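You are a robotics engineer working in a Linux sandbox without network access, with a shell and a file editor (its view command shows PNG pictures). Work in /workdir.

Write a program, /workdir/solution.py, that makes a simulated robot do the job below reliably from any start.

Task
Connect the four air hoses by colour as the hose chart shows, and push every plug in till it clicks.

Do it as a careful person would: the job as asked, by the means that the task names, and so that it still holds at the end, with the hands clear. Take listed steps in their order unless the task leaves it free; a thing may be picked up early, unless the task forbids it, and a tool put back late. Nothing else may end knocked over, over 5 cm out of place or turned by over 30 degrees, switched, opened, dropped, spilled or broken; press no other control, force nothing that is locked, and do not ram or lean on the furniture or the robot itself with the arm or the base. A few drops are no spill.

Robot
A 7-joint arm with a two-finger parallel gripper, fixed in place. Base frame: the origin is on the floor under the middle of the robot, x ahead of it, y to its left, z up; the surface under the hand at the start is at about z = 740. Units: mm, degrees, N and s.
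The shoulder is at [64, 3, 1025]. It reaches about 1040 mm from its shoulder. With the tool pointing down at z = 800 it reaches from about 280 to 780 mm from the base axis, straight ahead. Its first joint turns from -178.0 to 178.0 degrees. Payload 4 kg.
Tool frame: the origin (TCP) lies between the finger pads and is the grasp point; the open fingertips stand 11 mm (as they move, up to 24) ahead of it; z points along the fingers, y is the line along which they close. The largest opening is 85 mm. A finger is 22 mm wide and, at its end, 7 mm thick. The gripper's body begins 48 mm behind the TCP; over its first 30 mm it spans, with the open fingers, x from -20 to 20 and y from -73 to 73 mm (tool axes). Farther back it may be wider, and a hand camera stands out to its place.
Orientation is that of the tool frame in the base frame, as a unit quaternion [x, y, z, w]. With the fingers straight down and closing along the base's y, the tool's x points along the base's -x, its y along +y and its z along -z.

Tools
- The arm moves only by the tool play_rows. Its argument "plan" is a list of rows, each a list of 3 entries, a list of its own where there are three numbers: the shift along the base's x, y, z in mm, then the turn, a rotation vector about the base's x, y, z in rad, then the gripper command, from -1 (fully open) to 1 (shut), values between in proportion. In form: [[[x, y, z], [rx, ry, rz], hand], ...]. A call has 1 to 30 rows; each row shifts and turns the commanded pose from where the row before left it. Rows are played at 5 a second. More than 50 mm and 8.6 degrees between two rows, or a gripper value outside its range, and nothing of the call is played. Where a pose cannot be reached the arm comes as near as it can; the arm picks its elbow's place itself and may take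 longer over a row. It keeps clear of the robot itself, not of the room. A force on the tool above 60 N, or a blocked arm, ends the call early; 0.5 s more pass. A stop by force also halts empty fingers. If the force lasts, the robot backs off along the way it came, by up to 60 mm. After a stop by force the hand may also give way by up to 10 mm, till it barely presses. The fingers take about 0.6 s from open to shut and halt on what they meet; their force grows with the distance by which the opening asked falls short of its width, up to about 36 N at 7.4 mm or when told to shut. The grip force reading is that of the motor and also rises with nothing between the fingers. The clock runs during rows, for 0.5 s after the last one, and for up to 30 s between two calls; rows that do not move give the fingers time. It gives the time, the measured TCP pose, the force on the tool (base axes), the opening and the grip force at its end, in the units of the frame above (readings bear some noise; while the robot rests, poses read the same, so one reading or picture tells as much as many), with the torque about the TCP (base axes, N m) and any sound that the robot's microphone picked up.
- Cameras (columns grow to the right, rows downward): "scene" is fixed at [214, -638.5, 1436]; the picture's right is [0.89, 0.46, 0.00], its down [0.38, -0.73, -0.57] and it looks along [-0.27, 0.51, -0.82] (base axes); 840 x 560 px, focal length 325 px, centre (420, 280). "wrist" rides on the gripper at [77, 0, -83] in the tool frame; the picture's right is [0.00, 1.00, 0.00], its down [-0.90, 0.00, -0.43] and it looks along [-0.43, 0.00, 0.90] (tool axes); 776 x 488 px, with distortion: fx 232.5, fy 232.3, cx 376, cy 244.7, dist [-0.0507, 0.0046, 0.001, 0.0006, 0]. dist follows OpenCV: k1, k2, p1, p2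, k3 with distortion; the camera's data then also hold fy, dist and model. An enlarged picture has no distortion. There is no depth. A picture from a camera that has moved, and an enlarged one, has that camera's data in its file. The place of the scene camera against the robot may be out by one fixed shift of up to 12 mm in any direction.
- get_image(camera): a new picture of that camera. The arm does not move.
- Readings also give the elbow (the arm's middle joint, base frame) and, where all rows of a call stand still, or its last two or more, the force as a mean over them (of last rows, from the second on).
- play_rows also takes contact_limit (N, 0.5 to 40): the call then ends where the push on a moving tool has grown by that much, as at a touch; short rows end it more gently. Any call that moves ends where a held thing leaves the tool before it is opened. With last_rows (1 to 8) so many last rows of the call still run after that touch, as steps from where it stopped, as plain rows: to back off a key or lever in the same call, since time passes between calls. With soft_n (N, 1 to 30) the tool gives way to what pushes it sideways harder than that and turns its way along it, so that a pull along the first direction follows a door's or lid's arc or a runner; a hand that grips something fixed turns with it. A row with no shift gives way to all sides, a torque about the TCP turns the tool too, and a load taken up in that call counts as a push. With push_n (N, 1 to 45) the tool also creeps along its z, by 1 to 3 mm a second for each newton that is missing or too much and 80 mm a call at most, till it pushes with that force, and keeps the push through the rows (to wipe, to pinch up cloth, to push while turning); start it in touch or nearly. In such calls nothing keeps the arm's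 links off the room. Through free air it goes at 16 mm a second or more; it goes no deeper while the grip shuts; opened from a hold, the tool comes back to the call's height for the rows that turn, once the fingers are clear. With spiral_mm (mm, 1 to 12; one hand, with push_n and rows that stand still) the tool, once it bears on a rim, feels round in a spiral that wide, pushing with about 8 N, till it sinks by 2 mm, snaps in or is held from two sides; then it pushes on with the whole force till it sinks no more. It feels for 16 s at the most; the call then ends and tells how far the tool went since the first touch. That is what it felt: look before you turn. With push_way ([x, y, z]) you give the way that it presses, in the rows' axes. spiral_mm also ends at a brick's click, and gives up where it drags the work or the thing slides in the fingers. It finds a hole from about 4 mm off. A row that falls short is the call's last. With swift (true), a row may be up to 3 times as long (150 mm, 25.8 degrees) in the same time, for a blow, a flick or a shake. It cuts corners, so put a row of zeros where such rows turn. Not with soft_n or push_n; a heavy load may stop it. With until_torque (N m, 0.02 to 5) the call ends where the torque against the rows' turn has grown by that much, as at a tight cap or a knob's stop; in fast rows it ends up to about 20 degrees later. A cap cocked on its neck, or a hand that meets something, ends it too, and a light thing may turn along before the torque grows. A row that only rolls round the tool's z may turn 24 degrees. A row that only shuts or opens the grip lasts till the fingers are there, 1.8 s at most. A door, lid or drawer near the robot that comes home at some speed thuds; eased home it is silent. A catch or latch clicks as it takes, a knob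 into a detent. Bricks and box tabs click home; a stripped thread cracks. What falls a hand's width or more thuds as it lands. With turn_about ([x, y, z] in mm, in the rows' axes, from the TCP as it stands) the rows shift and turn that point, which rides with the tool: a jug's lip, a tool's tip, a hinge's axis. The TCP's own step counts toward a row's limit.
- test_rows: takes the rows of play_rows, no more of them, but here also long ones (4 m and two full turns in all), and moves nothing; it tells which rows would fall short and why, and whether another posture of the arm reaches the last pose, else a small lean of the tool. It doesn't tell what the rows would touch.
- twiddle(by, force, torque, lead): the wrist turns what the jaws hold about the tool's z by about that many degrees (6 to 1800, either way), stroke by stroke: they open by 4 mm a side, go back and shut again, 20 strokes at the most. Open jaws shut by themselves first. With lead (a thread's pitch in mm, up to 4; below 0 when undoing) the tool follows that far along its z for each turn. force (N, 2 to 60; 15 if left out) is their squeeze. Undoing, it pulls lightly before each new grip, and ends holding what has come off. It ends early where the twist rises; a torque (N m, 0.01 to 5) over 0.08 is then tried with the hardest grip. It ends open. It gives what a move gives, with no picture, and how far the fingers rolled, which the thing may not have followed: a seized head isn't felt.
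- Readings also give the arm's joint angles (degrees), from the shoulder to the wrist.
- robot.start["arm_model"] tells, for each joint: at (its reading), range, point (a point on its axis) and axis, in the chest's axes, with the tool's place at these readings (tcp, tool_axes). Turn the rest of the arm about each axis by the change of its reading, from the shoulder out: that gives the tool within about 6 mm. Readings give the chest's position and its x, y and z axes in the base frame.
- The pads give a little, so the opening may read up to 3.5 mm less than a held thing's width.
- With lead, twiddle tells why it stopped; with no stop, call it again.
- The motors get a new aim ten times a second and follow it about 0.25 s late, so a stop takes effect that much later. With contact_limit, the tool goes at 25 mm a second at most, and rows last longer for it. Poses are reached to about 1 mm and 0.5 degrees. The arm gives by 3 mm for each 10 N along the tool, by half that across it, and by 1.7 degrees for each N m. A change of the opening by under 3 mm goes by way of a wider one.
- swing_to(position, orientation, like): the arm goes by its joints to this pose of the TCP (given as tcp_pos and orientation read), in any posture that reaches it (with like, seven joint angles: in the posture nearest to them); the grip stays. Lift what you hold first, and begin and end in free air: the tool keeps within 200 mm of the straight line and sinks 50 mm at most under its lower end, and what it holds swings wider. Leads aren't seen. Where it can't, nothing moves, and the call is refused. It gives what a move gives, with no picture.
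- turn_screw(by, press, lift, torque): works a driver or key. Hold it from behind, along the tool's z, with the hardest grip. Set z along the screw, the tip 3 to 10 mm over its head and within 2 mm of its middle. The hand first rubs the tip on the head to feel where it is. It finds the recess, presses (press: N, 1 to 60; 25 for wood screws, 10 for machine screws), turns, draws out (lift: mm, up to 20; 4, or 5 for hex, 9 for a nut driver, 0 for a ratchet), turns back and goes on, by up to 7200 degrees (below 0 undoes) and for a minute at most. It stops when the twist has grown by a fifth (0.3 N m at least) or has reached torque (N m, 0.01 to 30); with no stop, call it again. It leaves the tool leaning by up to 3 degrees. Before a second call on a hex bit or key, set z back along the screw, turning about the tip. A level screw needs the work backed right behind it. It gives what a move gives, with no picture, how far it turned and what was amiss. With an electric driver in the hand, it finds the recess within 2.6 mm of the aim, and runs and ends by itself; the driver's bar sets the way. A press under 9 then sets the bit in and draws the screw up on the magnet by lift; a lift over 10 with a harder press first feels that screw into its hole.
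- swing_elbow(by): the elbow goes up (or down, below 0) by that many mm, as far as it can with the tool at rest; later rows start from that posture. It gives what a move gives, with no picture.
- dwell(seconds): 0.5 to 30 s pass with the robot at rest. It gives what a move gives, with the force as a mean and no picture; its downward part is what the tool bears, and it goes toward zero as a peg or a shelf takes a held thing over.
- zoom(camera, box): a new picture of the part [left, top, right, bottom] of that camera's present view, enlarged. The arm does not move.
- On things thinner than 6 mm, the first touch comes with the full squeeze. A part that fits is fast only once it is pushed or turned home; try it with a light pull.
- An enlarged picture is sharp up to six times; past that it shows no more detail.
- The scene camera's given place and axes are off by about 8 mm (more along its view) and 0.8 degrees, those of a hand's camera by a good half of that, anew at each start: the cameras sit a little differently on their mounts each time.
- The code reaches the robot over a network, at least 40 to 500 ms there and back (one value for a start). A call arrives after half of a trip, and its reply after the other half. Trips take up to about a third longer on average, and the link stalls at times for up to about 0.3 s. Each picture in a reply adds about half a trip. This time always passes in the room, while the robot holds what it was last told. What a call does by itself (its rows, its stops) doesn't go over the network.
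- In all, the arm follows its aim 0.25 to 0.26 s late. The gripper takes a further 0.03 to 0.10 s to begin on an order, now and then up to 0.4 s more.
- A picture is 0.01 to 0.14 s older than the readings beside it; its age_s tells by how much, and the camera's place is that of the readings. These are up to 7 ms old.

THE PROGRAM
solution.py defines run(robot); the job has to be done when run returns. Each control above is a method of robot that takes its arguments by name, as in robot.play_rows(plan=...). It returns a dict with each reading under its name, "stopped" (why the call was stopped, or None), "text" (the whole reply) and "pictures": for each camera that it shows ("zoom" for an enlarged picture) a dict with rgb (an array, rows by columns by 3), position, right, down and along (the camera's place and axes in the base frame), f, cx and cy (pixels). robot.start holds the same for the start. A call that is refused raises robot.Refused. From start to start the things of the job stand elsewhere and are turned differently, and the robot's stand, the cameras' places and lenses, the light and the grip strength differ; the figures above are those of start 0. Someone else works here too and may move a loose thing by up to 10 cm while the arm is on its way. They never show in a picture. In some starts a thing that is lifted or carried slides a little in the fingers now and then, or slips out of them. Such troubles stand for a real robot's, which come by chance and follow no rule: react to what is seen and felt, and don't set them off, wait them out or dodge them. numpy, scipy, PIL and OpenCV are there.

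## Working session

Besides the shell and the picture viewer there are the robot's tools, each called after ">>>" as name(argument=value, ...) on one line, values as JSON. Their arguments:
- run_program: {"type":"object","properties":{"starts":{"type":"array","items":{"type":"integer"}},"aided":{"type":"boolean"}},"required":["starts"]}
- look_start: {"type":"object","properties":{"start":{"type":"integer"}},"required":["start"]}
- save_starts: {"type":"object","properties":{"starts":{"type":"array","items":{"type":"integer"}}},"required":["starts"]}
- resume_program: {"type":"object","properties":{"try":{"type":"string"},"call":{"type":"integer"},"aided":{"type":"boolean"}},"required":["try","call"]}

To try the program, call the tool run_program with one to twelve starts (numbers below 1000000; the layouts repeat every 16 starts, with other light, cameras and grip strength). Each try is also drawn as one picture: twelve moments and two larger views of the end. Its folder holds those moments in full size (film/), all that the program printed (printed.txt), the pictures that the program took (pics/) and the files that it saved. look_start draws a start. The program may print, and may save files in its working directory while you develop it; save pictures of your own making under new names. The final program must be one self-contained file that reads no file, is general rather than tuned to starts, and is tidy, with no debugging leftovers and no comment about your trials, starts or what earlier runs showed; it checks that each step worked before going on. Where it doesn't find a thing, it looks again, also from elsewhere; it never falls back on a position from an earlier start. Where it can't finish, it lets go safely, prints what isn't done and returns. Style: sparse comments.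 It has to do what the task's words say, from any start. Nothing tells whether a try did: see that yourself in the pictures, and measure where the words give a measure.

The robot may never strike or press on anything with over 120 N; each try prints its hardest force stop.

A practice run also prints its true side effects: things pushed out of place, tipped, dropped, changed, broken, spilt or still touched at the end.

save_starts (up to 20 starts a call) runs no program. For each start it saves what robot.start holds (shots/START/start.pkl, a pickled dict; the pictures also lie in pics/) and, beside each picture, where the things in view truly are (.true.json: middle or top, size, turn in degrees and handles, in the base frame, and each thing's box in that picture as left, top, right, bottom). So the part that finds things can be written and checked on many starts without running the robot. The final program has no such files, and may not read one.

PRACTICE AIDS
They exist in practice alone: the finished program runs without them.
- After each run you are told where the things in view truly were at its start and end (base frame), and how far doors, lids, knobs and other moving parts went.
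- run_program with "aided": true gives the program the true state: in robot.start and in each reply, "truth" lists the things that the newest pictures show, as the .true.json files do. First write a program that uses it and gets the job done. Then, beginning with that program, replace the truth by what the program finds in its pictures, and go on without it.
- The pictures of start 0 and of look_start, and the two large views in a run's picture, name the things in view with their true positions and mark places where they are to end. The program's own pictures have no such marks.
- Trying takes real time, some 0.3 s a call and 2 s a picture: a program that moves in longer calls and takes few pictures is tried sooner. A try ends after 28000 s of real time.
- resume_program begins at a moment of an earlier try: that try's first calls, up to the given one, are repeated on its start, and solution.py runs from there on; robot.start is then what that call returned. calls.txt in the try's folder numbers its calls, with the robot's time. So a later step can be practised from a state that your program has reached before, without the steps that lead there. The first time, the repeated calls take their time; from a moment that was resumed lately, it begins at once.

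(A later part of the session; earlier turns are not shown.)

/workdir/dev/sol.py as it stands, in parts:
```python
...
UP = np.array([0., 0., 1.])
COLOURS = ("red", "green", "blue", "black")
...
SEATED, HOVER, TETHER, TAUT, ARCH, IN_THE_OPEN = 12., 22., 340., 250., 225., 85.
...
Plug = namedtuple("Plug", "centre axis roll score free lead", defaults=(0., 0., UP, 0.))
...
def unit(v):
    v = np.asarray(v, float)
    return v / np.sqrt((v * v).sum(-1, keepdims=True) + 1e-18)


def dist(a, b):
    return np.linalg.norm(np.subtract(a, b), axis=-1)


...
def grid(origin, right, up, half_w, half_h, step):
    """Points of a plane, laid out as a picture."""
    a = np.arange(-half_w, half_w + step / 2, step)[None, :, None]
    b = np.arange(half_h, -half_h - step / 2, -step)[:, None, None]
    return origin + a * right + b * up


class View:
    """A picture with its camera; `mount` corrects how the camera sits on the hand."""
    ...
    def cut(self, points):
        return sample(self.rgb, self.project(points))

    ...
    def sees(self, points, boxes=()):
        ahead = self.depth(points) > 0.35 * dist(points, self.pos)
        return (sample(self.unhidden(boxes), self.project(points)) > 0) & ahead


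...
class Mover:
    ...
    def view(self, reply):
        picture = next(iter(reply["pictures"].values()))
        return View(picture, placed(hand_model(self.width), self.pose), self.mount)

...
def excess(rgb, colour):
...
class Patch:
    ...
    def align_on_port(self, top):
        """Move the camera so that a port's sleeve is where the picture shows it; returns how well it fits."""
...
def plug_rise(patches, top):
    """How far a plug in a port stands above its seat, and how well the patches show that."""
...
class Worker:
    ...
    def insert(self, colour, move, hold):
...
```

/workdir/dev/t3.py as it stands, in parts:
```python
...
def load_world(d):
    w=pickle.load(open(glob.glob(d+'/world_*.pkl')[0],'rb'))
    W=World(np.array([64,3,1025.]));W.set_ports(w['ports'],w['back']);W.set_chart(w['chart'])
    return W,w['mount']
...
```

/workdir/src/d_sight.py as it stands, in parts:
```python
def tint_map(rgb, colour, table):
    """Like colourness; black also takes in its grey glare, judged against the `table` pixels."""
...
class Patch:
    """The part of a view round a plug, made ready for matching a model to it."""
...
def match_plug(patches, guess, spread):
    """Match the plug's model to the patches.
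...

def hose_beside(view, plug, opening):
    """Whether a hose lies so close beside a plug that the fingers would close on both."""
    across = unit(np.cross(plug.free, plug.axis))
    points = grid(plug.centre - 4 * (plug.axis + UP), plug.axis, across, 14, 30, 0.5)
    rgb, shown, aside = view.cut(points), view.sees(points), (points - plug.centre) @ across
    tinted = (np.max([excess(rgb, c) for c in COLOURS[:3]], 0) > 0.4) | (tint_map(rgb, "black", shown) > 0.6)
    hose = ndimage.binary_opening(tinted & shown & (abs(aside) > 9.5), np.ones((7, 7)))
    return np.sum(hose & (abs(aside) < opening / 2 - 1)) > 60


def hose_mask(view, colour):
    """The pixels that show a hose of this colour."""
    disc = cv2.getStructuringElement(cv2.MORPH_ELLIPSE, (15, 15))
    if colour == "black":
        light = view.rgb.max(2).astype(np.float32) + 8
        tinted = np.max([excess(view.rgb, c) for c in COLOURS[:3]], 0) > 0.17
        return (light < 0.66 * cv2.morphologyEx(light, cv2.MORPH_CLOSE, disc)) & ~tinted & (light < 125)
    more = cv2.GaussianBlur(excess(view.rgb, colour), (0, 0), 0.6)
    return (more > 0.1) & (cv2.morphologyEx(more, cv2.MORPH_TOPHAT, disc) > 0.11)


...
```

```bash
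cd /workdir && cat src/f_work.py
```

```text
class Worker:
    """Does the job, plug by plug."""

    def __init__(self, robot):
        self.mover = Mover(robot)
        self.world = self.mover.world
        self.planner = Planner(self.mover)
        self.links, self.last_seen, self.proud, self.pops = {}, {}, [], 0

    def free_ports(self, colour):
        """The rear port comes first: only at the front ones can the hand keep clear of the finished arch."""
        names = [name for name in self.links[colour] if name not in self.world.seated]
        return sorted(names, key=lambda name: -self.world.ports[name] @ self.world.back)

    def look_over(self, place, k, facing=None):
        """Go to the k-th of three places from which to see `place` and the ports."""
        world = self.world
        aim = flat(0.65 * place + 0.35 * world.middle) + UP * (world.table + 30)
        out = world.outward(place)
        way = -UP + (-0.2 * out, 0.15 * out + 0.3 * world.back, 0.15 * out - 0.25 * world.back)[k]
        way += 0.25 * unit(flat(aim - world.shoulder)) * (facing is not None)
        show = [place] * 4 + [place + 70 * heading(a) for a in (0., 90., 180., 270.)]
        show += [world.ports[name] + 30 * UP for name in "14AD"]
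        floor = world.top_near(aim, 500) + 50
        self.mover.look_at(aim, (350, 390, 430, 480), way, facing, floor, np.array(show) if facing is None else None)
        return self.mover.picture()

    def spots(self, view, colour, place, on_blocks=False):
        """Likely loose plugs in a view, the best first."""
        found = plug_spots(view, colour, self.world, colour == "black" and not on_blocks)
        tops = [self.world.ports[n] + UP * h for n in self.world.seated for h in (5, 20, 35)]
        found = [s for s in found if all(angle_between(s.centre - view.pos, t - view.pos) > 1.6 for t in tops)]
        return sorted(found, key=lambda s: dist(s.centre, place) / 1200 - s.score)

    def inspect(self, colour, place, thorough):
        """Trace the hoses round a place from three sides; returns the loose plugs of one colour."""
        world, wanted = self.world, len(self.free_ports(colour))
        for _ in range(2):
            views = [self.look_over(place, 0)]
            spots = self.spots(views[0], colour, place, thorough)
            spots = [s for s in spots if s.score > (0.33 if thorough else 0.48)][:wanted + (3 if thorough else 1)]
            if not spots and wanted == 2:
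                return []
            if thorough or not spots or dist(spots[0].centre, place) < 120:
                break
            place = spots[0].centre
        close = [(spot, []) for spot in spots if dist(spot.centre, place) < 330]
        for k in range(3):
            if k:
                views.append(self.look_over(place, k))
            for spot, zooms in close:
                ray = unit(views[0].pos - spot.centre)
                zooms.append(self.mover.zoom(np.array([spot.centre, spot.centre + 60 * ray]), 42))
        world.traces = {c: trace_hose(views, c, world) for c in COLOURS}
        plugs = [fit_plug(zooms, spot, colour, world) for spot, zooms in close]
        note("inspect", colour, *[tell(world, p) for p in plugs], {c: (len(p), int(p[:, 2].max(initial=0))) for c, p in world.traces.items()})  # dbg
        keep("inspect", dict(colour=colour, place=place, views=[(v.picture, v.hand) for v in views], close=[(tuple(s), [(v.picture, v.hand) for v in z]) for s, z in close], seated=dict(world.seated), joints=self.mover.joints))  # dbg
        for other in COLOURS:
            if other != colour and self.free_ports(other):
                seen = [s for s in self.spots(views[0], other, place) if s.score > 0.7][:2]
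                if seen:
                    self.last_seen[other] = seen[0].centre
                    ends = [s.centre + t * s.axis for s in seen for t in (-21, -16, 16, 21)]
                    world.traces[other] = np.vstack([world.traces[other], ends])
        world.mind_hoses()
        found, own = [], world.traces[colour]
        plugs = [p._replace(score=p.score + 0.06 * (dist(own, p.centre - 36 * p.axis).min(initial=99) < 8)) for p in plugs]
        for plug in sorted(plugs, key=lambda p: -p.score):
            loose = all(dist(plug.centre, world.ports[n] + SEATED * UP) > 12 for n in world.seated)
            if plug.score > LIKELY and loose and all(dist(plug.centre, p.centre) > 12 for p in found):
                found.append(plug)
        return found[:wanted]

    def trace_more(self, place):
        """Add to the traces what the hand hid, by looking with it turned round."""
        facing = bearing(self.mover.pose.R[:, 0]) + 180
        views = [self.look_over(place, k, facing) for k in (2, 1, 0)]
        self.world.traces = {c: np.vstack([points, trace_hose(views, c, self.world)])
                             for c, points in self.world.traces.items()}
        self.world.mind_hoses()
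        keep("more", dict(place=place, views=[(v.picture, v.hand) for v in views]))  # dbg

    def loose_part(self, colour):
        """The course of a hose that is plugged in at one end, from its other end on."""
        anchor = self.world.anchor(colour)
        return [] if anchor is None else hose_line(self.world.traces[colour], anchor)[::-1]

    def find(self, colour):
        """The loose plugs of a colour; none if only the hose that leads to one can be made out."""
        world = self.world
        places = [self.last_seen[colour]] if colour in self.last_seen else []
        places += [flat(world.middle) + UP * world.table + world.right * u + world.back * v
                   for u, v in ((-240, 0), (240, 0), (0, -60), (0, 90), (-380, 0), (380, 0))]
        for thorough, place in itertools.product((False, True), places):
            plugs = self.inspect(colour, place, thorough)
            if 0 < len(plugs) < len(self.free_ports(colour)):
                plugs = max(self.inspect(colour, plugs[0].centre, True), plugs, key=len)
            line = [] if plugs else self.loose_part(colour)
            if len(line) > 45:
                self.last_seen[colour] = flat(line[0]) + UP * world.table
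                plugs = self.inspect(colour, self.last_seen[colour], True)
                if not plugs and len(self.loose_part(colour)) > 45:
                    return []
            if plugs:
                self.last_seen[colour] = np.mean([p.centre for p in plugs], 0)
                return plugs
        raise Trouble(f"no loose {colour} plug was found")

    def look_closely(self, colour, plug, opening):
        """The plug as it shows from just above."""
        view = self.mover.zoom(plug.centre, 40)
        keep("near", dict(colour=colour, plug=tuple(plug), view=(view.picture, view.hand)))  # dbg
        if plug.lead:
            return plug
        patch = Patch(view, plug.centre, colour)
        seen = match_plug([patch], plug, (3, 3, 0, 6, 0))
        moved = seen.centre - plug.centre
        note("near", moved @ axes_of(plug), angle_between(seen.axis, plug.axis), seen.score)  # dbg
        if seen.score < LIKELY - 0.05 or np.linalg.norm(moved) > 10:
            there = seen.score > 0.35 and np.linalg.norm(moved) < 4
            hidden = min(map(self.world.room_at, np.linspace(view.pos, plug.centre, 30)[:-4])) < 4
            if not (there or hidden or patch.tint_match(plug.centre[None], plug.axis[None])[0] > 0.3):
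                raise Trouble(f"the {colour} plug is no longer where it was")
            return plug
        if hose_beside(view, seen, opening) and not self.planner.is_hemmed(plug):
            self.planner.hemmed.append(plug.centre)
            raise Trouble(f"a hose lies right beside the {colour} plug")
        # From low behind, the camera tells little about the place along the plug.
        if abs(unit(view.pos - plug.centre) @ plug.axis) > 0.75:
            return seen._replace(centre=seen.centre - plug.axis * (moved @ plug.axis))
        return seen

    def take(self, colour, move):
        """Grip the plug or its hose; returns how it sits in the hand."""
        mover, (down, postures) = self.mover, move.way.approach
        mover.grip(move.opening)
        self.world.mind_hoses()
        mover.travel(down[0], postures[0])
        if mover.follow(down[1:], postures[1:], 2) < len(down) - 1:
            raise Trouble("the hand met something on its way down")
        seen = self.look_closely(colour, move.plug, move.opening)
        pose = tool_for(move.hold, seen.centre, axes_of(seen))
        mover.glide([shifted(pose, 14 * UP)], 4)
        mover.trim(shifted(pose, 14 * UP), 1.3)
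        mover.glide([pose], 3, 3.)
        note("down", mover.pose.p - pose.p, mover.state["stopped"])  # dbg
        if not mover.state["stopped"] and mover.pose.p[2] > pose.p[2] + 0.8:
            mover.glide([pose], 3, 1.)
        if mover.pose.p[2] > pose.p[2] + 2.2:
            raise Trouble("the fingers met something beside the plug")
        middle = (seen.centre - mover.pose.p) @ mover.pose.R * [1, 0, 1]
        nose = seen.axis @ mover.pose.R * [1, 0, 1]
        mover.grip(0)
        note("width", mover.width, mover.force)  # dbg
        if not self.holds(move):
            raise Trouble(f"the fingers did not close on the {colour} end alone")
        return Pose(middle, frame(nose, move.hold.R[:, 0]))

    def holds(self, move):
        low, high = HOSE_WIDTHS if move.plug.lead else PLUG_WIDTHS
        return low < self.mover.width < high

    def clicked(self, since):
        events = [s for s in self.mover.sounds[since:] if "snap" in s or "click" in s or "pop" in s]
        return bool(events) and "pop" not in events[-1]

    def push(self, force, **options):
        self.mover.call("play_rows", plan=[self.mover.row()] * 8, push_n=force, push_way=[0, 0, -1], **options)
        if force > 5: note("pushed", force, (self.mover.pose.p - self.aim.p) @ self.aim.R, self.mover.force, [self.mover.state.get("heard")], self.mover.state["stopped"], self.mover.width)  # dbg

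    def press(self):
        """Push the held plug firmly down, then take the load off."""
        self.push(20)
        self.push(2)

    def insert(self, colour, move, hold):
        mover, yaw = self.mover, aim_of(move.end.R @ move.hold.R)[0]
        seat = self.planner.seat(hold, move.port, yaw)
        self.aim = Pose(seat.p, aimed(yaw, 0))  # dbg
        hover, since = shifted(seat, HOVER * UP), len(mover.sounds)

        def sunk():
            off = mover.pose.p - seat.p
            return self.holds(move) and abs(off[2]) < 9 and np.hypot(*off[:2]) < 9

        for spiral in (5, 9):
            mover.settle(hover)
            view = mover.zoom(np.array([self.world.ports[move.port], self.world.ports[move.port] + 50 * UP]), 22)  # dbg
            keep("hover", dict(colour=colour, hold=tuple(hold), pose=tuple(mover.pose), name=move.port, width=mover.width, view=(view.picture, view.hand)))  # dbg
            note("hover", mover.pose.p - hover.p)  # dbg
            mover.glide([shifted(seat, 4 * UP)], 4, 2.)
            note("touch", (mover.pose.p - seat.p) @ aimed(yaw, 0), mover.force)  # dbg
            self.push(14, spiral_mm=spiral)
            if sunk() or self.clicked(since):
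                self.press()
            # So deep down, the plug has slid back and the fingers bear on the port.
            if sunk() and not self.clicked(since) and mover.pose.p[2] < seat.p[2] - 3:
                note("REGRIP")  # dbg
                mover.grip(24)
                mover.glide([shifted(mover.pose, 8 * UP)])
                mover.grip(0)
                self.press()
            if self.clicked(since):
                self.world.plug_in(move.port, colour)
                note("SEATED", move.port)  # dbg
                return
            keep("stuck", mover.zoom(mover.pose.p + 20 * mover.pose.R[:, 2], 35).rgb)  # dbg
            mover.glide([shifted(mover.pose, UP * (hover.p[2] - mover.pose.p[2]))], 15, 5.)
            if not self.holds(move):
                break
        raise Trouble(f"the {colour} plug did not click into port {move.port}")

    def lay(self, pose):
        """Lower what is held from just above the table till it lies."""
        self.mover.glide([shifted(pose, -10.5 * UP)], 2.5, 2.)

    def climb_out(self, firsts):
        """Rise till no hose can still hang on the hand; false if something holds it."""
        mover, world, best = self.mover, self.world, None
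        height = max(world.top_near(mover.pose.p, 250) + 50, world.middle[2] + (ARCH + 30) * bool(world.seated))
        for k, (first, upright) in enumerate(itertools.product(firsts, (0, 1))):
            poses = self.planner.way_up(mover.pose, height, upright, first)
            room = world.gap(placed(hand_model(26), stacked(poses))).min()
            run = mover.track(poses, mover.joints, 6)
            cost = k + (run[1] if run else 100) + 50 * (room < 1)
            if best is None or cost < best[0]:
                best = cost, poses, run and run[0]
        return mover.follow(best[1], best[2], 3) == len(best[1])

    def unhook(self, twirl):
        """Give way to a hose that pulls on the hand, then turn and move out from under it."""
        mover = self.mover
        pull = mover.force
        note("UNHOOK", pull, mover.state["wrist_torque"], mover.state["stopped"], mover.pose.p)  # dbg
        keep("hook", [mover.picture().rgb, mover.call("get_image", camera="scene")["pictures"]["scene"]["rgb"]])  # dbg
        if np.linalg.norm(pull) > 1.8:
            slack = shifted(mover.pose, 45 * unit(pull))
            lever = np.cross(pull, mover.state["wrist_torque"])
            clear = Pose(slack.p - 50 * unit(flat(lever)), turn(UP, twirl) @ slack.R)
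            poses = between(mover.pose, slack) + between(slack, clear)
            free = self.world.gap(placed(hand_model(26), stacked(poses))).min(1) > 5
            mover.follow(poses[:int(np.cumprod(free).sum())], None, 2)

    def withdraw(self, from_port):
        """Let go and get the hand out into free air."""
        mover = self.mover
        # A laid plug may turn crosswise; a wide opening keeps it from wedging.
        roomy = self.world.gap(placed(hand_model(48), mover.pose), table=False).min() > 3
        mover.grip(48 if roomy and not from_port else 26)
        firsts = [-d * mover.pose.R[:, 2] for d in (40, 25)] if from_port else [30 * UP]
        for twirl in (0, 90, -170, -80, 170, 0):
            if self.climb_out(firsts):
                break
            self.unhook(twirl)
            firsts = [10 * UP]
        else:
            mover.glide([mover.arm.reachable(shifted(mover.pose, 200 * UP))], 20)
        if mover.opening > 28:
            mover.grip(28)

    def perform(self, colour, move):
        """Take a hose's end to its port or resting place; if that fails, lay it back."""
        mover, way, back, at_port = self.mover, move.way, [], False
        note("PLAN", colour, move.port, "cost", move.cost, "lean", round(np.degrees(np.arcsin(move.hold.R[2, 2]))), "flip", int(np.sign(move.hold.R[0, 2])), "lead", move.plug.lead, "from", tell(self.world, move.plug), "to", tell(self.world, Plug(move.end.p + move.end.R @ move.hold.p, (move.end.R @ move.hold.R)[:, 0 if move.port else 2])), "easy", round(move.easy), "top", round(max(q.p[2] for q in way.poses) - self.world.middle[2]))  # dbg
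        try:
            hold = self.take(colour, move)
            back = [shifted(mover.pose, 10 * UP)]
            passed = mover.follow(way.poses, way.postures, 6)
            back = way.poses[1:passed][::-1] + back
            if not self.holds(move):
                self.last_seen[colour] = flat(mover.pose.p) + UP * self.world.table
                raise Trouble(f"the {colour} end slipped in the fingers")
            if passed < len(way.poses):
                raise Trouble(f"the {colour} end was held up on its way")
            if move.port:
                self.insert(colour, move, hold)
                self.planner.laid, at_port = [], True
            else:
                self.lay(move.end)
                self.last_seen[colour] = move.end.p
                self.planner.laid.append(Plug(move.end.p, move.end.R @ move.hold.R[:, 2]))
        except Trouble:
            self.planner.failed.append((move.plug.centre, move.hold.R[:, 2]))
            if move.port and len(back) > 1 and self.holds(move):
                self.planner.jammed.append((move.port, aim_of(move.end.R @ move.hold.R)[0]))
            if back and mover.width > HOSE_WIDTHS[0] and mover.pursue(back, 6):
                self.lay(back[-1])
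                self.last_seen[colour] = move.plug.centre
            raise
        finally:
            self.withdraw(at_port)

    def holds_on_hose(self, colour, plug):
        """Places where a hose can be gripped near a loose plug, or near its loose end if that is hidden."""
        def course():
            if plug is None:
                return self.loose_part(colour)[6:]
            return hose_line(self.world.traces[colour], plug.centre + FERRULE_END * plug.axis)

        if len(course()) < (64 if plug is None else 40):
            self.trace_more(self.last_seen[colour])
        holds = hose_holds(course(), self.world.traces[colour], self.world)
        if plug is not None and plug.centre[2] < self.world.table + 12:
            axis = unit(flat(plug.axis))
            centre = flat(plug.centre) - 38 * axis
            holds.append(Plug(centre + UP * (self.world.floor_under(centre, 16) + 6.8), axis, lead=38.))
        return holds

    def choose_shift(self, colour, plug, others, seats):
        """The best way to move a loose end into the open, by its plug or else by its hose; None if there is none."""
        planner, port = self.planner, self.world.ports[self.free_ports(colour)[-1]]
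        places = plug and planner.resting_places(colour, plug, others, port, seats)
        move = plug and planner.shift(colour, [plug], places)
        if move is None or move.cost > 8:
            holds = self.holds_on_hose(colour, plug)
            if holds and not plug:
                places = planner.resting_places(colour, holds[0], others, port, seats)
            other = planner.shift(colour, holds, places)
            note("shift", move and move.cost, "drag", other and other.cost)  # dbg
            if other and (move is None or other.cost + 1 < move.cost):
                return other
        return move

    def first_shift(self, colour, plugs, wanted, seats):
        """A shift for the first of the wanted plugs that allows one."""
        for plug in wanted:
            move = self.choose_shift(colour, plug, [p for p in plugs if p is not plug], seats)
            if move:
                return move

    def clearing_move(self, colour, plugs, seats, least_room):
        """While both ends are loose: a shift that gives one plug open space and the other some room, if needed."""
        if len(self.free_ports(colour)) < 2 or len(self.planner.laid) > 2:
            return None
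        ranked = self.world.hemmed_in(plugs)
        if self.world.room_at(ranked[-1].centre) >= IN_THE_OPEN:
            ranked = [plug for plug in ranked if self.world.room_at(plug.centre) < least_room]
        return self.first_shift(colour, plugs, ranked, seats)

    def advance(self, colour):
        """Put an end of the hose into its port, or lay it where that gets easier."""
        snapshot(self)  # dbg
        plugs, names = self.find(colour), self.free_ports(colour)
        seats = self.planner.seats(colour, names[0])
        move = self.clearing_move(colour, plugs, seats, 0)
        if move is None:
            move, least = self.planner.direct(colour, plugs, names, seats)
            least += 3 * len(self.planner.laid)
            if move is None or move.cost > least + 7:
                other = self.first_shift(colour, plugs, self.world.hemmed_in(plugs) or [None], seats)
                note("direct", move and move.cost, "least", least, "shift", other and other.cost)  # dbg
                if other and (move is None or other.cost + least + 2 < move.cost):
                    move = other
        if move is None:
            raise Trouble(f"the {colour} plug cannot be reached")
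        self.perform(colour, move)

    def clear(self, colour):
        """Draw a hose's plugs away from the blocks before other hoses arch over them."""
        self.planner.laid = []
        for _ in range(4):
            snapshot(self)  # dbg
            try:
                plugs = self.find(colour)
                move = self.clearing_move(colour, plugs, {}, 45)
                if move is None:
                    return
                self.perform(colour, move)
                if len(plugs) == 2 and all(self.world.room_at(p.centre) >= 45 or dist(p.centre, move.plug.centre) < 1 for p in plugs):
                    return
            except Trouble as trouble:
                note("TROUBLE", trouble)  # dbg
                continue

    def connect(self, colour, left):
        """Work on a hose till only `left` of its ends are loose."""
        self.planner.laid = []
        for _ in range(12 - 5 * left):
            if len(self.free_ports(colour)) <= left:
                return
            try:
                self.advance(colour)
            except Trouble as trouble:
                note("TROUBLE", trouble)  # dbg
                pass
            if sum("pop" in sound for sound in self.mover.sounds) > self.pops:
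                self.check_ports()

    def port_patches(self):
        """For each plug in a port, how it shows from both sides and from the front."""
        world, mover = self.world, self.mover
        patches, ports = {name: [] for name in world.seated}, np.array(list(world.ports.values()))
        for aside, onward in ((1.3, 0.75), (0.2, 1.1), (-1.3, 0.75)):
            try:
                mover.look_at(world.middle, (380, 430, 480), aside * world.right + onward * world.back - UP,
                              None, world.table + 260, ports)
            except Trouble:
                continue
            for name, colour in world.seated.items():
                centre = world.ports[name] + SEATED * UP
                view = mover.zoom(centre, 40)
                self.dbg.append((name, colour, view.picture, view.hand))  # dbg
                if view.sees(centre + np.outer([-20, 0, 20], UP)[None]).all():
                    patches[name].append(Patch(view, centre, colour))
        return patches

    def check_ports(self):
        """Count a port that shows no plug as free again; returns how far the others' plugs stand out."""
        world, rises = self.world, {}
        pops = sum("pop" in sound for sound in self.mover.sounds)
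        self.dbg = []  # dbg
        for name, patches in self.port_patches().items():
            top = world.ports[name]
            match = max((p.tint_match((top + SEATED * UP)[None], -UP[None])[0] for p in patches), default=1)
            patches = [p for p in patches if p.align_on_port(top) > 0.35]
            if match < (0.42 if pops > self.pops else 0.15):
                self.last_seen[world.seated.pop(name)] = flat(world.middle) + UP * world.table
            else:
                rises[name] = plug_rise(patches, top)[0] if patches else np.inf
            note("CHECK", name, match, len(patches), rises.get(name))  # dbg
        keep("check", self.dbg)  # dbg
        self.pops = pops
        return rises

    def press_home(self, name):
        """Take hold of a plug in its port again and push it down."""
        mover, world, top = self.mover, self.world, self.world.ports[name]
        views = [self.look_over(top, k) for k in range(3)]
        world.traces = {c: trace_hose(views, c, world) for c in COLOURS}
        self.trace_more(top)
        way = self.planner.way_to_seated(name)
        self.aim = Pose(way.poses[-1].p, aimed(0., 0))  # dbg
        note("PLAN press", name, "cost", way.cost, "aim", np.round(aim_of(way.poses[-1].R)))  # dbg
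        mover.grip(26)
        world.mind_hoses()
        mover.travel(way.poses[0], way.postures[0])
        try:
            if mover.follow(way.poses[1:], way.postures[1:], 3) < len(way.poses) - 1:
                raise Trouble("the hand met something on its way down")
            mover.settle(way.poses[-1])
            mover.grip(0)
            if mover.width < PLUG_WIDTHS[0]:
                raise Trouble(f"the fingers missed the plug in port {name}")
            self.press()
        except Trouble:
            self.planner.jammed.append((name, aim_of(way.poses[-1].R)[0]))
            raise
        finally:
            self.withdraw(True)

    def secure(self):
        """A tug at a hose can draw a plug out a little without a sound; push such plugs home again."""
        pressed = set()
        for _ in range(3):
            rises = self.check_ports()
            self.proud = [name for name, rise in rises.items()
                          if rise > PROUD and (name not in pressed or 2 * PROUD < rise < np.inf)]
            if FORCE and not pressed: self.proud = list(rises)  # dbg
            if not self.proud:
                return
            for name in list(self.proud):
                try:
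                    self.press_home(name)
                    self.proud.remove(name)
                    pressed.add(name)
                except Trouble as trouble:
                    note("TROUBLE", trouble)  # dbg
                    continue

    def work(self):
        self.mover.grip(28)
        self.links = survey(self.mover)
        keep("world", dict(ports=self.world.ports, back=self.world.back, chart=self.world.chart, mount=self.mover.mount, links=self.links))  # dbg
        self.connect_all()

    def connect_all(self):
        """Short spans are finished first; the long ones then pass over them."""
        order = sorted(COLOURS, key=lambda c: dist(*(self.world.ports[name] for name in self.links[c])) // 20)
        for colour in order[2:]:
            if len(self.free_ports(colour)) == 2:
                self.clear(colour)
        for _ in range(3):
            for colour, left in zip(order + order[2:], (0, 0, 1, 1, 0, 0)):
                self.connect(colour, left)
            self.secure()
            if len(self.world.seated) == len(self.world.ports):
                return


def run(robot):
    worker = Worker(robot)
    try:
        worker.work()
    except Trouble as trouble:
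        print("Stopped:", trouble)
    if not worker.links:
        print("Not done: no hose is connected.")
    for colour in worker.links:
        for name in worker.free_ports(colour):
            print(f"Not done: the {colour} hose is not plugged into port {name}.")
    for name in worker.proud:
        print(f"Not done: the plug in port {name} may not be fully home.")
```

```bash
cd /workdir && cat dev/debug.py dev/build.py dev/brief.py dev/t9.py dev/pk.py dev/base.py dev/zt.py; ls runs; df -h /workdir | tail -1
```

```text
import pickle, time, os
np.set_printoptions(precision=2, suppress=True, linewidth=220)
_log = None
VERBOSE = False
_t0 = time.time()
_n = [0]
def note(*a):
    global _log
    if _log is None:
        import sys
        _log = sys.stdout if os.environ.get('OFFLINE') else open('log.txt', 'w')
    print('[%d]' % _n[0], *[round(float(x), 2) if isinstance(x, (float, np.floating)) else x for x in a], file=_log, flush=True)
def trace(control, args, r):
    _n[0] += 1
    with open('trace.txt', 'a') as f:
        a = {k: (len(v) if k == 'plan' else v) for k, v in args.items() if k not in ('position', 'orientation', 'like')}
        ex = {k[:20]: str(v)[:70] for k, v in r.items() if k not in ('stopped', 'text', 'time_s', 'tcp_pos', 'orientation', 'contact_force', 'wrist_torque', 'width', 'gripper_force', 'joint angles', 'elbow', "joints allow a turn about the tool's z of", 'chest position', 'chest axes', 'truth', 'pictures', 'taken')}
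        print(_n[0], '%.0f' % (time.time() - _t0), control, a, r.get('time_s'), r.get('tcp_pos'), r.get('contact_force'), r.get('width'), np.round(r.get('joint angles', [])).astype(int), ex, file=f)
    if r.get('truth') and r.get('pictures'):
        pickle.dump(r['truth'], open('truth%03d.pkl' % _n[0], 'wb'))
    if 'pop' in str(r.get('heard', '')) or 'thud' in str(r.get('heard', '')): note('HEARD', r['heard'])
def keep(name, obj):
    try: pickle.dump(obj, open('%s_%03d.pkl' % (name, _n[0]), 'wb'))
    except Exception as e: note('keep failed', e)
def snapshot(worker):
    m = worker.mover
    def plain(o): return {k: v for k, v in vars(o).items() if k not in ('mover', 'world', 'planner', 'robot', 'arm', 'hoses', 'start', 'lens', 'state', 'aim', 'dbg')}
    keep('snap', dict(worker=plain(worker), world=plain(worker.world), mover=plain(m), failed=worker.planner.failed, planner={**plain(worker.planner), 'laid': [tuple(p) for p in worker.planner.laid]}, state={k: v for k, v in m.state.items() if k != 'pictures'}))
    if not os.path.exists('start.pkl'): pickle.dump(m.start, open('start.pkl', 'wb'))
class _Shim:
    def __init__(self, robot, start): self._r, self.start = robot, start
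    def __getattr__(self, k): return getattr(self._r, k)
def restore(robot, path):
    d = pickle.load(open(path, 'rb'))
    w = Worker(_Shim(robot, pickle.load(open(os.path.dirname(path) + '/start.pkl', 'rb'))))
    vars(w).update(d['worker']); vars(w.world).update(d['world']); vars(w.mover).update(d['mover']); w.mover.state = d['state']; w.planner.failed = d['failed']; vars(w.planner).update(d.get('planner', {}))
    w.planner.laid = [Plug(*p) for p in w.planner.laid]
    w.world.mind_hoses()
    _n[0] = int(path[-7:-4])
    return w
def tell(world, p):
    d = p.centre - world.ports['1']
    return '(%.0f,%.0f,%.0f|%.0f,%.0f|%.2f)' % (d @ world.right, d @ world.back, p.centre[2] - world.table, wrap(bearing(p.axis) - bearing(world.right)), np.degrees(np.arcsin(p.axis[2])), p.score)
_run = run
def guarded(f):
    try: f()
    except Exception as e:
        import traceback
        note('CRASH', traceback.format_exc()); print('CRASH', repr(e))
def run(robot): guarded(lambda: _run(robot))
FORCE = True
import sys,glob,re
# build.py final | dev [extra files]
mode=sys.argv[1]
src=''.join(open(f).read() for f in sorted(glob.glob('/workdir/src/*.py')))
if mode=='final':
    src=''.join(l for l in src.splitlines(True) if not l.rstrip().endswith('# dbg'))
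    src=re.sub(r'except Trouble as trouble:\n(\s+)(continue|pass)',r'except Trouble:\n\1\2',src)
    open('/workdir/solution.py','w').write(src)
else:
    src+=open('/workdir/dev/debug.py').read()
    open('/workdir/dev/sol.py','w').write(src)
    for f in sys.argv[2:]: src+='\n\n'+open(f).read()
    open('/workdir/solution.py','w').write(src)
compile(src,'solution.py','exec')
import sys,re
# brief.py dirs[:lo-hi] : condensed log
for d in sys.argv[1:]:
    d,_,rng=d.partition(':');lo,hi=(map(int,rng.split('-')) if rng else (0,9999))
    print('==',d);out=[]
    for l in open(d+'/log.txt'):
        m=re.match(r'\[(\d+)\]',l)
        if m and not lo<=int(m[1])<=hi: continue
        if re.search(r'labels|chart|hover|touch|\] down .*None|\] width|\] near|calibration|keep failed|\] (shift|direct) ',l): continue
        l=re.sub(r"\{'red.*",'',l.strip());l=re.sub(r'stopped in row \d+: ','',l);l=re.sub(r'; the commanded pose (now lies.*?got|is now the measured one)','',l)
        l=l.replace('the force on the tool changed by as much as was asked','').replace('it sank and bears again, or is held from two sides','SANK').replace('|0.00)',')').replace(' lead 0.0','').replace(',-0|','|').replace(',0|','|').replace(',-0)',')').replace(',0)',')').replace('inspect','I').replace(' flip ','/').replace('lean ','').replace('PLAN ','P ').replace(' cost','').replace('None ','- ').replace('TROUBLE the','!')
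        l=re.sub(r' +',' ',l);l=re.sub(r' \([^)]*\|0\.[0-3]\d\)','',l);l=re.sub(r' easy .*','',l)
        if 'SEATED' in l:
            while 'pushed' in out[-1]: out.pop()
            out[-1]+=' OK';continue
        m=re.match(r"\[\d+\] pushed 20 \[(.*?)\].* ([\d.]+)$",l)
        if m and 'P press' in out[-1]: out[-1]+=' dz %.1f'%float(m[1].split()[2]);continue
        if ' CHECK ' in l:
            t=l.split()[2:];t='%s:%s/%s'%(t[0],t[3],t[2])
            if out and 'CHECK' in out[-1]: out[-1]+=' '+t
            else: out.append(l.split()[0]+' CHECK '+t)
            continue
        m=re.match(r"\[\d+\] stopped \[(.*?)\]",l)
        if m: out[-1]+=' ~%.0f'%sum(float(x)**2 for x in m[1].split())**.5;continue
        if ' P ' in l:
            while out and re.match(r'\[\d+\] I ',out[-1]): out.pop()
        if l.split()[1:2]==['!'] and out: out[-1]+=' '+l.split(' ',1)[1];continue
        out.append(l[:190])
    print('\n'.join(out))
import sys; sys.path.insert(0,'/workdir/dev')
from t3 import *
W,mount=load_world('runs/016_start5');P=[]
for n,p,h in pickle.load(open(glob.glob('runs/020_start5/low_*')[0],'rb')):
    v=View(p,h,mount);pa=Patch(v,W.ports[n]+SEATED*UP,'red');e=pa.eye;s=pa.align_on_port(W.ports[n]);print(n,round(s,2),e-pa.eye)
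    if n=='2': P.append(pa);t=time.time();print('   ',plug_rise([pa],W.ports[n]),time.time()-t)
print(plug_rise(P,W.ports['2']))
ims=[];tot=0
for f in sorted(glob.glob('runs/01[56]_*/near_*.pkl')):
    d=pickle.load(open(f,'rb'));W,mount=load_world(os.path.dirname(f));plug=Plug(*d['plug'])
    if plug.lead: continue
    v=View(*d['view'],mount);seen=match_plug([Patch(v,plug.centre,d['colour'])],plug,(3,3,0,6,0));tot+=1
    if seen.score>0.45 and dist(seen.centre,plug.centre)<10 and hose_beside(v,seen,28):
        im=cv2.resize(v.rgb[...,::-1],(388,244)).copy();cv2.putText(im,f[5:-4],(4,16),0,0.5,(255,0,255),1);ims.append(im)
print(len(ims),'of',tot)
while len(ims)%4: ims.append(ims[0]*0)
cv2.imwrite('dev/t.png',np.vstack([np.hstack(ims[i:i+4]) for i in range(0,min(16,len(ims)),4)]))
import pickle,cv2,numpy as np,glob,sys
# pk.py cols width dir:call[:kind] ... : pictures kept just before these calls
cols,w=int(sys.argv[1]),int(sys.argv[2]);ims=[]
for a in sys.argv[3:]:
    d,n,kind=(a+':near').split(':')[:3]
    f=max((f for f in glob.glob('runs/%s/%s_*.pkl'%(d,kind)) if int(f.split('_')[-1][:-4])<=int(n)),key=lambda f:int(f.split('_')[-1][:-4]))
    d=pickle.load(open(f,'rb'))
    for im in ([d] if isinstance(d,np.ndarray) else d if isinstance(d,list) else [d['view'][0]['rgb']] if 'view' in d else [v[0]['rgb'] for v in d['views']]):
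        im=cv2.resize(im[...,::-1],(w,w*488//776),interpolation=cv2.INTER_AREA).copy();cv2.putText(im,f[5:-4],(4,16),0,0.5,(255,0,255),1);ims.append(im)
while len(ims)%cols: ims.append(ims[0]*0)
cv2.imwrite('dev/t.png',np.vstack([np.hstack(ims[i:i+cols]) for i in range(0,len(ims),cols)]))
import numpy as np, pickle, time
from scipy.spatial.transform import Rotation as Rot
np.set_printoptions(precision=2,suppress=True,linewidth=200)
def frame(z,x):
    z=np.array(z,float);z/=np.linalg.norm(z);x=np.array(x,float);x-=z*(x@z);x/=np.linalg.norm(x)
    return np.column_stack([x,np.cross(z,x),z])
class A:
    def __init__(s,robot):
        s.rb=robot;s.r=robot.start;s.g=-1;s.out={}
        s.cp=np.array(s.r['tcp_pos'],float);s.cR=Rot.from_quat(s.r['orientation'])
    def show(s,tag=''):
        r=s.r
        print(tag,'t',r['time_s'],'err',np.array(r['tcp_pos'])-s.cp,np.degrees((Rot.from_quat(r['orientation'])*s.cR.inv()).as_rotvec()),'p',r['tcp_pos'],'F',r['contact_force'],'T',r['wrist_torque'],'w',r['width'],r['gripper_force'],'q',r['joint angles'],r['stopped'],{k:v for k,v in r.items() if k not in('stopped', 'text', 'time_s', 'tcp_pos', 'orientation', 'contact_force', 'wrist_torque', 'width', 'gripper_force', 'joint angles', 'elbow', "joints allow a turn about the tool's z of", 'chest position', 'chest axes', 'truth', 'pictures')})
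    def go(s,p,R=None,g=None,step=40,hold=0,tag='',**kw):
        if g is not None:s.g=g
        R=s.cR if R is None else Rot.from_matrix(R)
        d=np.array(p)-s.cp; w=(R*s.cR.inv()).as_rotvec()
        n=int(max(np.linalg.norm(d)/step,np.linalg.norm(w)/0.14))+1
        rows=[[list(d/n),list(w/n),s.g]]*n+[[[0,0,0],[0,0,0],s.g]]*hold
        for i in range(0,len(rows),30):
            s.r=s.rb.play_rows(plan=rows[i:i+30],**kw)
        s.cp=np.array(p,float);s.cR=R
        s.show(tag)
    def snap(s,name,box=None,cam='wrist'):
        r=s.rb.get_image(camera=cam) if box is None else s.rb.zoom(camera=cam,box=[int(b) for b in box])
        s.out[name]=list(r['pictures'].values())[0]
        s.out[name]['tcp']=s.r['tcp_pos'];s.out[name]['quat']=s.r['orientation'];s.out[name]['truth']=r.get('truth')
        pickle.dump(s.out,open('out.pkl','wb'))
        return s.out[name]
    def zoom_at(s,name,X,half,cam='scene'):
        p=s.rb.start['pictures'][cam] if cam=='scene' else None
        c=(np.array(X)-p['position'])@np.array([p['right'],p['down'],p['along']]).T
        u,v=c[:2]/c[2]*p['f']+[p['cx'],p['cy']]
        u=np.clip(u,half*1.5,840-half*1.5);v=np.clip(v,half,560-half)
        return s.snap(name,[u-half*1.5,v-half,u+half*1.5,v+half],cam)
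import sys,glob,pickle
# zt.py dir : heights of seated plugs over time
d=sys.argv[1];hist={}
for f in sorted(glob.glob(d+'/truth*.pkl'),key=lambda f:int(f.split('truth')[-1][:-4])):
    n=int(f.split('truth')[-1][:-4]);t=pickle.load(open(f,'rb'))
    for o in t:
        if 'plug' in o.get('name',o.get('what','')):
            m=o['centre']
            if 803<m[2]<820:
                hist.setdefault((o.get('name',o.get('what')),round(m[0]/12),round(m[1]/12)),[]).append((n,m[2]))
for k,v in hist.items():
    out=[];last=None
    for n,z in v:
        if last is None or abs(z-last)>0.6: out.append('%d:%.1f'%(n,z));last=z
    print(k,' '.join(out[:30]))
002_start1
003_start0
004_start4
005_start4
006_start0
006_start1
006_start12
006_start5
007_start0
008_start0
009_start0
010_start0
010_start1
011_start0
011_start12
011_start2
011_start3
011_start5
011_start7
012_start0
013_start1
013_start12
013_start3
013_start5
014_start0
014_start1
014_start10
014_start15
014_start2
014_start3
014_start5
014_start8
015_start0
015_start1
015_start10
015_start15
015_start2
015_start3
015_start5
015_start8
016_start0
016_start10
016_start2
016_start3
016_start5
016_start8
017_start5
018_start5
019_start5
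020_start5
021_start5
022_start11
022_start12
022_start4
022_start6
022_start7
022_start9
/dev/vda        252G   12G   70G  15% /
```

```bash
cd /workdir && sed -i 's/^FORCE = True/FORCE = False/' dev/debug.py && python3 - <<'E'
import re
p='src/d_sight.py';s=open(p).read()
old=s[s.index('def hose_beside'):s.index('def hose_mask')]
new='''def hose_beside(view, plug, opening):
    """Whether a hose lies so close beside a plug that the fingers would close on both."""
    across = unit(np.cross(plug.free, plug.axis))
    points = grid(plug.centre - 4 * (plug.axis + UP), plug.axis, across, 14, 30, 0.5)
    rgb, aside = view.cut(points), abs((points - plug.centre) @ across)
    beside = view.sees(points) & (aside > 9.5)
    tinted = np.max([excess(rgb, c) for c in COLOURS[:3]], 0) > 0.4
    black = tint_map(rgb, "black", beside & ~tinted) > 0.6
    hose = ndimage.binary_opening((tinted | black) & beside, np.ones((7, 7)))
    return np.sum(hose & (aside < opening / 2 - 1)) > 60


'''
open(p,'w').write(s.replace(old,new))
E
python3 dev/build.py dev && cat dev/t3.py | head -30 && cat > dev/t9.py <<'E'
import sys; sys.path.insert(0,'/workdir/dev')
from t3 import *
ims=[];tot=0
for f in sorted(glob.glob('runs/01[56]_*/near_*.pkl')+glob.glob('runs/022_*/near_*.pkl')):
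    d=pickle.load(open(f,'rb'));W,mount=load_world(os.path.dirname(f));plug=Plug(*d['plug'])
    if plug.lead: continue
    v=View(*d['view'],mount);seen=match_plug([Patch(v,plug.centre,d['colour'])],plug,(3,3,0,6,0));tot+=1
    if seen.score>0.45 and dist(seen.centre,plug.centre)<10 and hose_beside(v,seen,28):
        im=cv2.resize(v.rgb[...,::-1],(388,244)).copy();cv2.putText(im,f[5:-4],(4,16),0,0.5,(255,0,255),1);ims.append(im)
print(len(ims),'of',tot)
while len(ims)%4: ims.append(ims[0]*0)
cv2.imwrite('dev/t.png',np.vstack([np.hstack(ims[i:i+4]) for i in range(0,min(16,len(ims)),4)]))
E
time python3 dev/t9.py
```

```text
import os,sys,glob,pickle,time
os.environ['OFFLINE']='1'
sys.path.insert(0,'/workdir/dev')
import sol
from sol import *
def load_world(d):
    w=pickle.load(open(glob.glob(d+'/world_*.pkl')[0],'rb'))
    W=World(np.array([64,3,1025.]));W.set_ports(w['ports'],w['back']);W.set_chart(w['chart'])
    return W,w['mount']
if __name__=='__main__':
  for d in sys.argv[1:]:
    W,mount=load_world(d)
    for f in sorted(glob.glob(d+'/side_*.pkl')):
        o,P=pickle.load(open(f,'rb'))
        V={k:View(p,h,mount) for k,(p,h) in o.items()}
        for c in P:
            t=time.time();sp=plug_spots(V['wide'],c,W,c=='black');t=time.time()-t
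            print(d[-8:],c,'spots',[(round(float(s.score),2),round(float(dist(P[c],s.centre).min()),1)) for s in sp[:6]],'%.1fs'%t)
            for s in sp[:4]:
                if dist(P[c],s.centre).min()>10: continue
                t=time.time()
                p0=Patch(V[c+'0'],s.centre,c);p1=Patch(V[c+'1'],s.centre,c)
                sol.VERBOSE=False
                a=fit_plug([p0],s._replace(centre=s.centre-UP*0.7))
                a2=fit_plug([p0],a._replace(axis=-a.axis),1,either_way=False)
                b=fit_plug([p0,p1],a,1.,4.,3.,False)
                T=P[c][dist(P[c],s.centre).argmin()]
                print('   one',a.centre+a.axis-T,'%.1f r%.0f s%.2f/%.2f'%(bearing(a.axis),a.roll%60,a.score,a2.score),' two',b.centre+b.axis-T,'%.1f p%.1f r%.0f s%.2f'%(bearing(b.axis),np.degrees(b.axis[2]),b.roll%60,b.score),'%.1fs'%(time.time()-t))
def draw(view,plugs,centre=None,half=35,step=0.2):
    c=plugs[0].centre if centre is None else centre
6 of 293
real	2m26.439s
user	2m4.735s
sys	0m17.007s
```

View /workdir/dev/t.png

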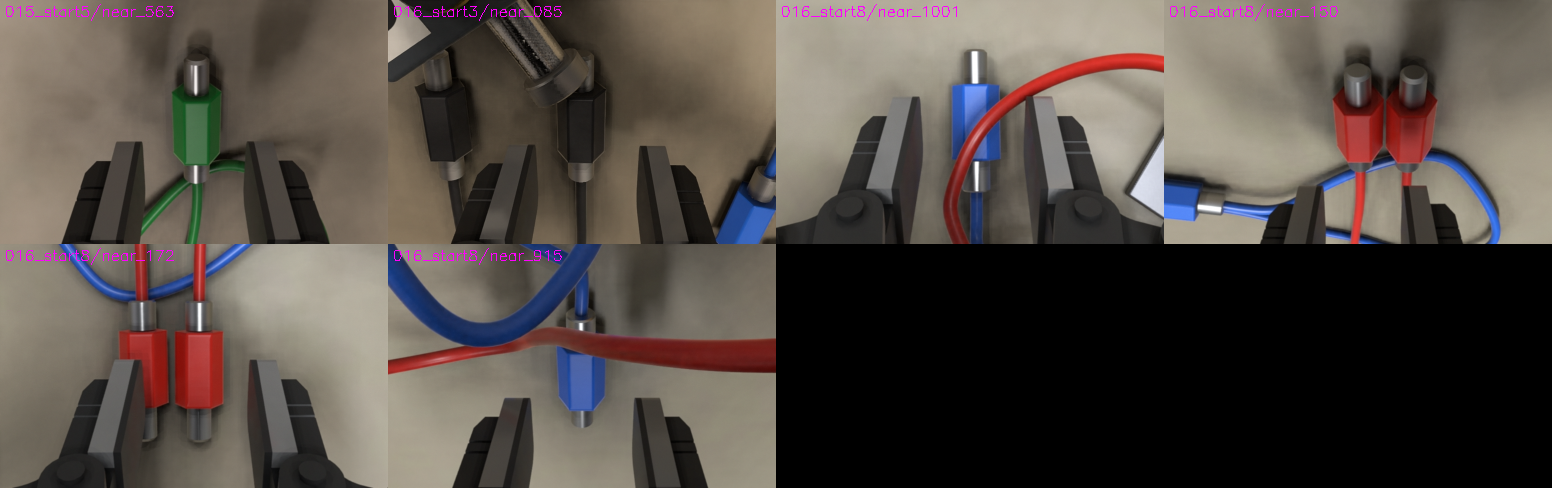

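```bash
cd /workdir && ls runs/022_*/check_* && cat > dev/t12.py <<'E'
import sys; sys.path.insert(0,'/workdir/dev')
from t3 import *
allp=[]
for f in sorted(glob.glob('runs/022_*/check_*.pkl')):
    W,mount=load_world(os.path.dirname(f));P={}
    for n,c,p,h in pickle.load(open(f,'rb')):
        v=View(p,h,mount);centre=W.ports[n]+SEATED*UP
        if v.sees(centre+np.outer([-20,0,20],UP)[None]).all():
            pa=Patch(v,centre,c);e=pa.eye.copy();s=pa.align_on_port(W.ports[n]);P.setdefault(n,[]).append((pa,s,e-pa.eye,c))
    out=[]
    for n,l in sorted(P.items()):
        ps=[p for p,s,_,_ in l if s>0.35]
        r,sc=plug_rise(ps,W.ports[n]) if ps else (9,0)
        out.append('%s%s %.2f(%.2f) dz%s'%(n,l[0][3][:3],r,sc,np.round([d[2] for _,s,d,_ in l],1)))
    print(f[9:-4],' | '.join(out),flush=True)
E
time python3 dev/t12.py
```

```text
runs/022_start11/check_652.pkl
runs/022_start11/check_881.pkl
runs/022_start12/check_1078.pkl
runs/022_start12/check_1132.pkl
runs/022_start12/check_852.pkl
runs/022_start4/check_1006.pkl
runs/022_start4/check_728.pkl
runs/022_start4/check_951.pkl
runs/022_start6/check_585.pkl
runs/022_start6/check_816.pkl
runs/022_start7/check_601.pkl
runs/022_start7/check_829.pkl
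runs/022_start9/check_643.pkl
runs/022_start9/check_869.pkl
start11/check_652 1blu 0.84(0.53) dz[-0.4 -1.  -0.2] | 2red 0.71(0.57) dz[-0.6 -1.  -0.2] | 3gre 0.73(0.56) dz[-0.8 -1.  -0.4] | 4bla 0.99(0.49) dz[-0.8 -1.  -0.4] | Ared 0.93(0.55) dz[-0.8 -0.8 -0.2] | Bbla 1.58(0.58) dz[-0.8 -1.  -0.2] | Cblu 0.99(0.59) dz[-0.6 -1.2 -0.4] | Dgre 0.70(0.56) dz[-0.6 -1.4 -0.2]
start11/check_881 1blu 1.26(0.44) dz[-0.8 -0.6 -0.6] | 2red 1.08(0.46) dz[-0.8 -0.6 -0.4] | 3gre 1.01(0.51) dz[-1.2 -1.  -0.6] | 4bla 0.78(0.44) dz[-1.2 -0.6] | Ared 1.38(0.58) dz[-1.2 -0.4  0. ] | Bbla 1.33(0.55) dz[-1.2 -0.6 -0.4] | Cblu 1.22(0.55) dz[-0.8 -1.2 -0.6] | Dgre 0.68(0.44) dz[-0.8 -1.2 -0.6]
start12/check_1078 1blu 0.87(0.35) dz[ 0.8  0.6 -0.2] | 2red 1.22(0.51) dz[0.6 0.4 0. ] | 3gre 0.50(0.50) dz[ 0.6  0.  -0.2] | 4bla 0.47(0.39) dz[ 0.4 -0.4] | Ared 0.72(0.45) dz[0.2 0.2 0.6] | Bbla 0.91(0.46) dz[0.2 0.  0.2] | Cblu 0.89(0.50) dz[ 0.  -0.4 -0.6] | Dgre 1.07(0.46) dz[-0.4 -0.4 -0.4]
start12/check_1132 1blu 0.81(0.35) dz[0.6 0.6 0. ] | 2red 1.04(0.49) dz[ 0.6  0.4 -0.2] | 3gre 0.52(0.50) dz[ 0.6 -0.2 -0.4] | 4bla 0.54(0.38) dz[ 0.4 -0.4] | Ared 0.72(0.47) dz[0.4 0.  0.4] | Bbla 0.83(0.46) dz[0.4 0.  0.2] | Cblu 1.06(0.49) dz[ 0.2 -0.6 -0.8] | Dgre 1.47(0.46) dz[-0.2 -0.4 -0.4]
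start12/check_852 1blu 0.69(0.37) dz[0.8 0.8 0. ] | 2red 1.04(0.55) dz[ 0.8  0.6 -0.2] | 3gre 0.51(0.47) dz[0.6 0.2 0. ] | 4bla 0.54(0.44) dz[ 0.4 -0.2] | Ared 0.94(0.46) dz[0.  0.4 0.6] | Bbla 0.94(0.49) dz[-0.2  0.2  0.4] | Cblu 1.15(0.50) dz[ 0.  -0.2 -0.6] | Dgre 1.46(0.44) dz[-0.4 -0.2 -0.2]
start4/check_1006 1blu 0.90(0.44) dz[-0.8 -0.4  0. ] | 2red 0.94(0.48) dz[-1.2 -0.4  0. ] | 3gre 0.53(0.50) dz[-1.  -0.2 -0.2] | 4bla 0.49(0.40) dz[-1.  -0.2 -0.2] | Ared 1.49(0.54) dz[-1.4  0.  -1.6] | Bbla 1.46(0.50) dz[-1.6 -0.4 -0.6] | Cblu 0.99(0.52) dz[-0.4 -1.4 -1.6] | Dgre 1.25(0.48) dz[-0.4 -0.8 -2. ]
start4/check_728 1blu 1.32(0.47) dz[-1.2 -0.2  0.4] | 2red 1.21(0.51) dz[-1.4 -0.4  0.2] | 3gre 0.63(0.51) dz[-1.4  0.   0.2] | 4bla 0.69(0.40) dz[-1.4 -0.2  0. ] | Ared 1.63(0.54) dz[-1.8  0.   0. ] | Bbla 1.09(0.49) dz[-1.8 -0.4 -0.2] | Cblu 1.11(0.52) dz[-1.  -1.4 -1.2] | Dgre 1.16(0.47) dz[-1.2 -0.6 -1.8]
start4/check_951 1blu 0.86(0.45) dz[-1.  -0.8  0.4] | 2red 0.99(0.48) dz[-0.8 -0.8  0.2] | 3gre 0.52(0.50) dz[-1.2 -0.6  0. ] | 4bla 2.71(0.40) dz[-1.2 -0.4 -0.2] | Ared 1.64(0.55) dz[-2.  -0.8  0. ] | Bbla 1.34(0.50) dz[-1.8 -1.4  0. ] | Cblu 0.88(0.51) dz[-0.6 -1.8 -1. ] | Dgre 1.62(0.44) dz[-0.6 -0.8 -1.6]
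start6/check_585 1blu 1.00(0.37) dz[-0.4 -0.6 -0.2] | 2red 0.87(0.37) dz[-0.2 -0.2 -0.2] | 3gre 0.96(0.32) dz[ 0.  -0.2 -0.2] | 4bla 1.09(0.39) dz[0. 0. 0.] | Ared 1.44(0.47) dz[-0.6 -0.6 -1.2] | Bbla 1.16(0.52) dz[-0.2 -0.8 -1. ] | Cblu 1.14(0.55) dz[ 0.4 -0.6 -0.6] | Dgre 1.04(0.48) dz[ 0.6 -0.6 -0.6]
start6/check_816 1blu 0.74(0.43) dz[-0.6 -0.8  0. ] | 2red 0.80(0.41) dz[-0.4 -0.6 -0.2] | 3gre 0.79(0.40) dz[-0.4 -0.4 -0.2] | 4bla 0.74(0.43) dz[ 0.  -0.2 -0.2] | Ared 1.00(0.51) dz[-1.  -0.6 -1.2] | Bbla 1.20(0.51) dz[-0.6 -1.  -1. ] | Cblu 1.26(0.56) dz[ 0.2 -1.  -1. ] | Dgre 0.98(0.52) dz[ 0.4 -0.6 -0.6]
start7/check_601 1blu 0.68(0.44) dz[-1.   1.8] | 2red 0.72(0.55) dz[-0.6 -1.  -1. ] | 3gre 0.73(0.43) dz[-0.8 -1.  -0.6] | 4bla 1.08(0.48) dz[-0.8 -1.  -0.6] | Ared 0.95(0.52) dz[-2.  -2.  -1.2] | Bbla 0.65(0.51) dz[-1.8 -2.  -1.2] | Cblu 1.06(0.51) dz[-0.4 -1.6 -1.6] | Dgre 1.24(0.54) dz[-0.8 -1.6 -1.4]
start7/check_829 1blu 0.54(0.59) dz[-0.6  2. ] | 2red 0.60(0.51) dz[-0.6 -1.  -0.8] | 3gre 0.86(0.48) dz[-0.8 -1.  -1. ] | 4bla 0.91(0.47) dz[-1.  -1.  -0.6] | Ared 0.92(0.53) dz[-2.  -1.8 -1. ] | Bbla 0.49(0.51) dz[-2. -2. -1.] | Cblu 1.19(0.50) dz[-0.2 -1.6 -1.6] | Dgre 1.30(0.52) dz[-0.4 -1.6 -1.4]
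start9/check_643 1blu 0.95(0.50) dz[-0.4 -0.4  0.2] | 2red 0.96(0.57) dz[-0.6 -0.8  0. ] | 3gre 0.80(0.48) dz[-0.8 -0.6 -0.2] | 4bla 0.78(0.49) dz[-1.2 -0.2] | Ared 0.97(0.51) dz[-0.8 -0.4  0.6] | Bbla 1.34(0.55) dz[-1.2 -0.6  0.4] | Cblu 1.29(0.56) dz[-1.  -1.2 -0.6] | Dgre 1.36(0.54) dz[-1.4 -1.4 -1. ]
start9/check_869 1blu 0.94(0.44) dz[-0.6 -0.4  0. ] | 2red 0.98(0.55) dz[-0.8 -0.6  0. ] | 3gre 0.82(0.49) dz[-1.  -1.  -0.2] | 4bla 0.99(0.52) dz[-1.2 -0.4] | Ared 0.74(0.48) dz[-1.4 -0.2  0.6] | Bbla 1.15(0.53) dz[-1.4 -0.4  0.4] | Cblu 1.23(0.56) dz[-1.4 -1.2 -0.8] | Dgre 1.23(0.47) dz[-1.8 -1.4 -1. ]
real	1m28.981s
user	1m22.198s
sys	0m5.065s
```

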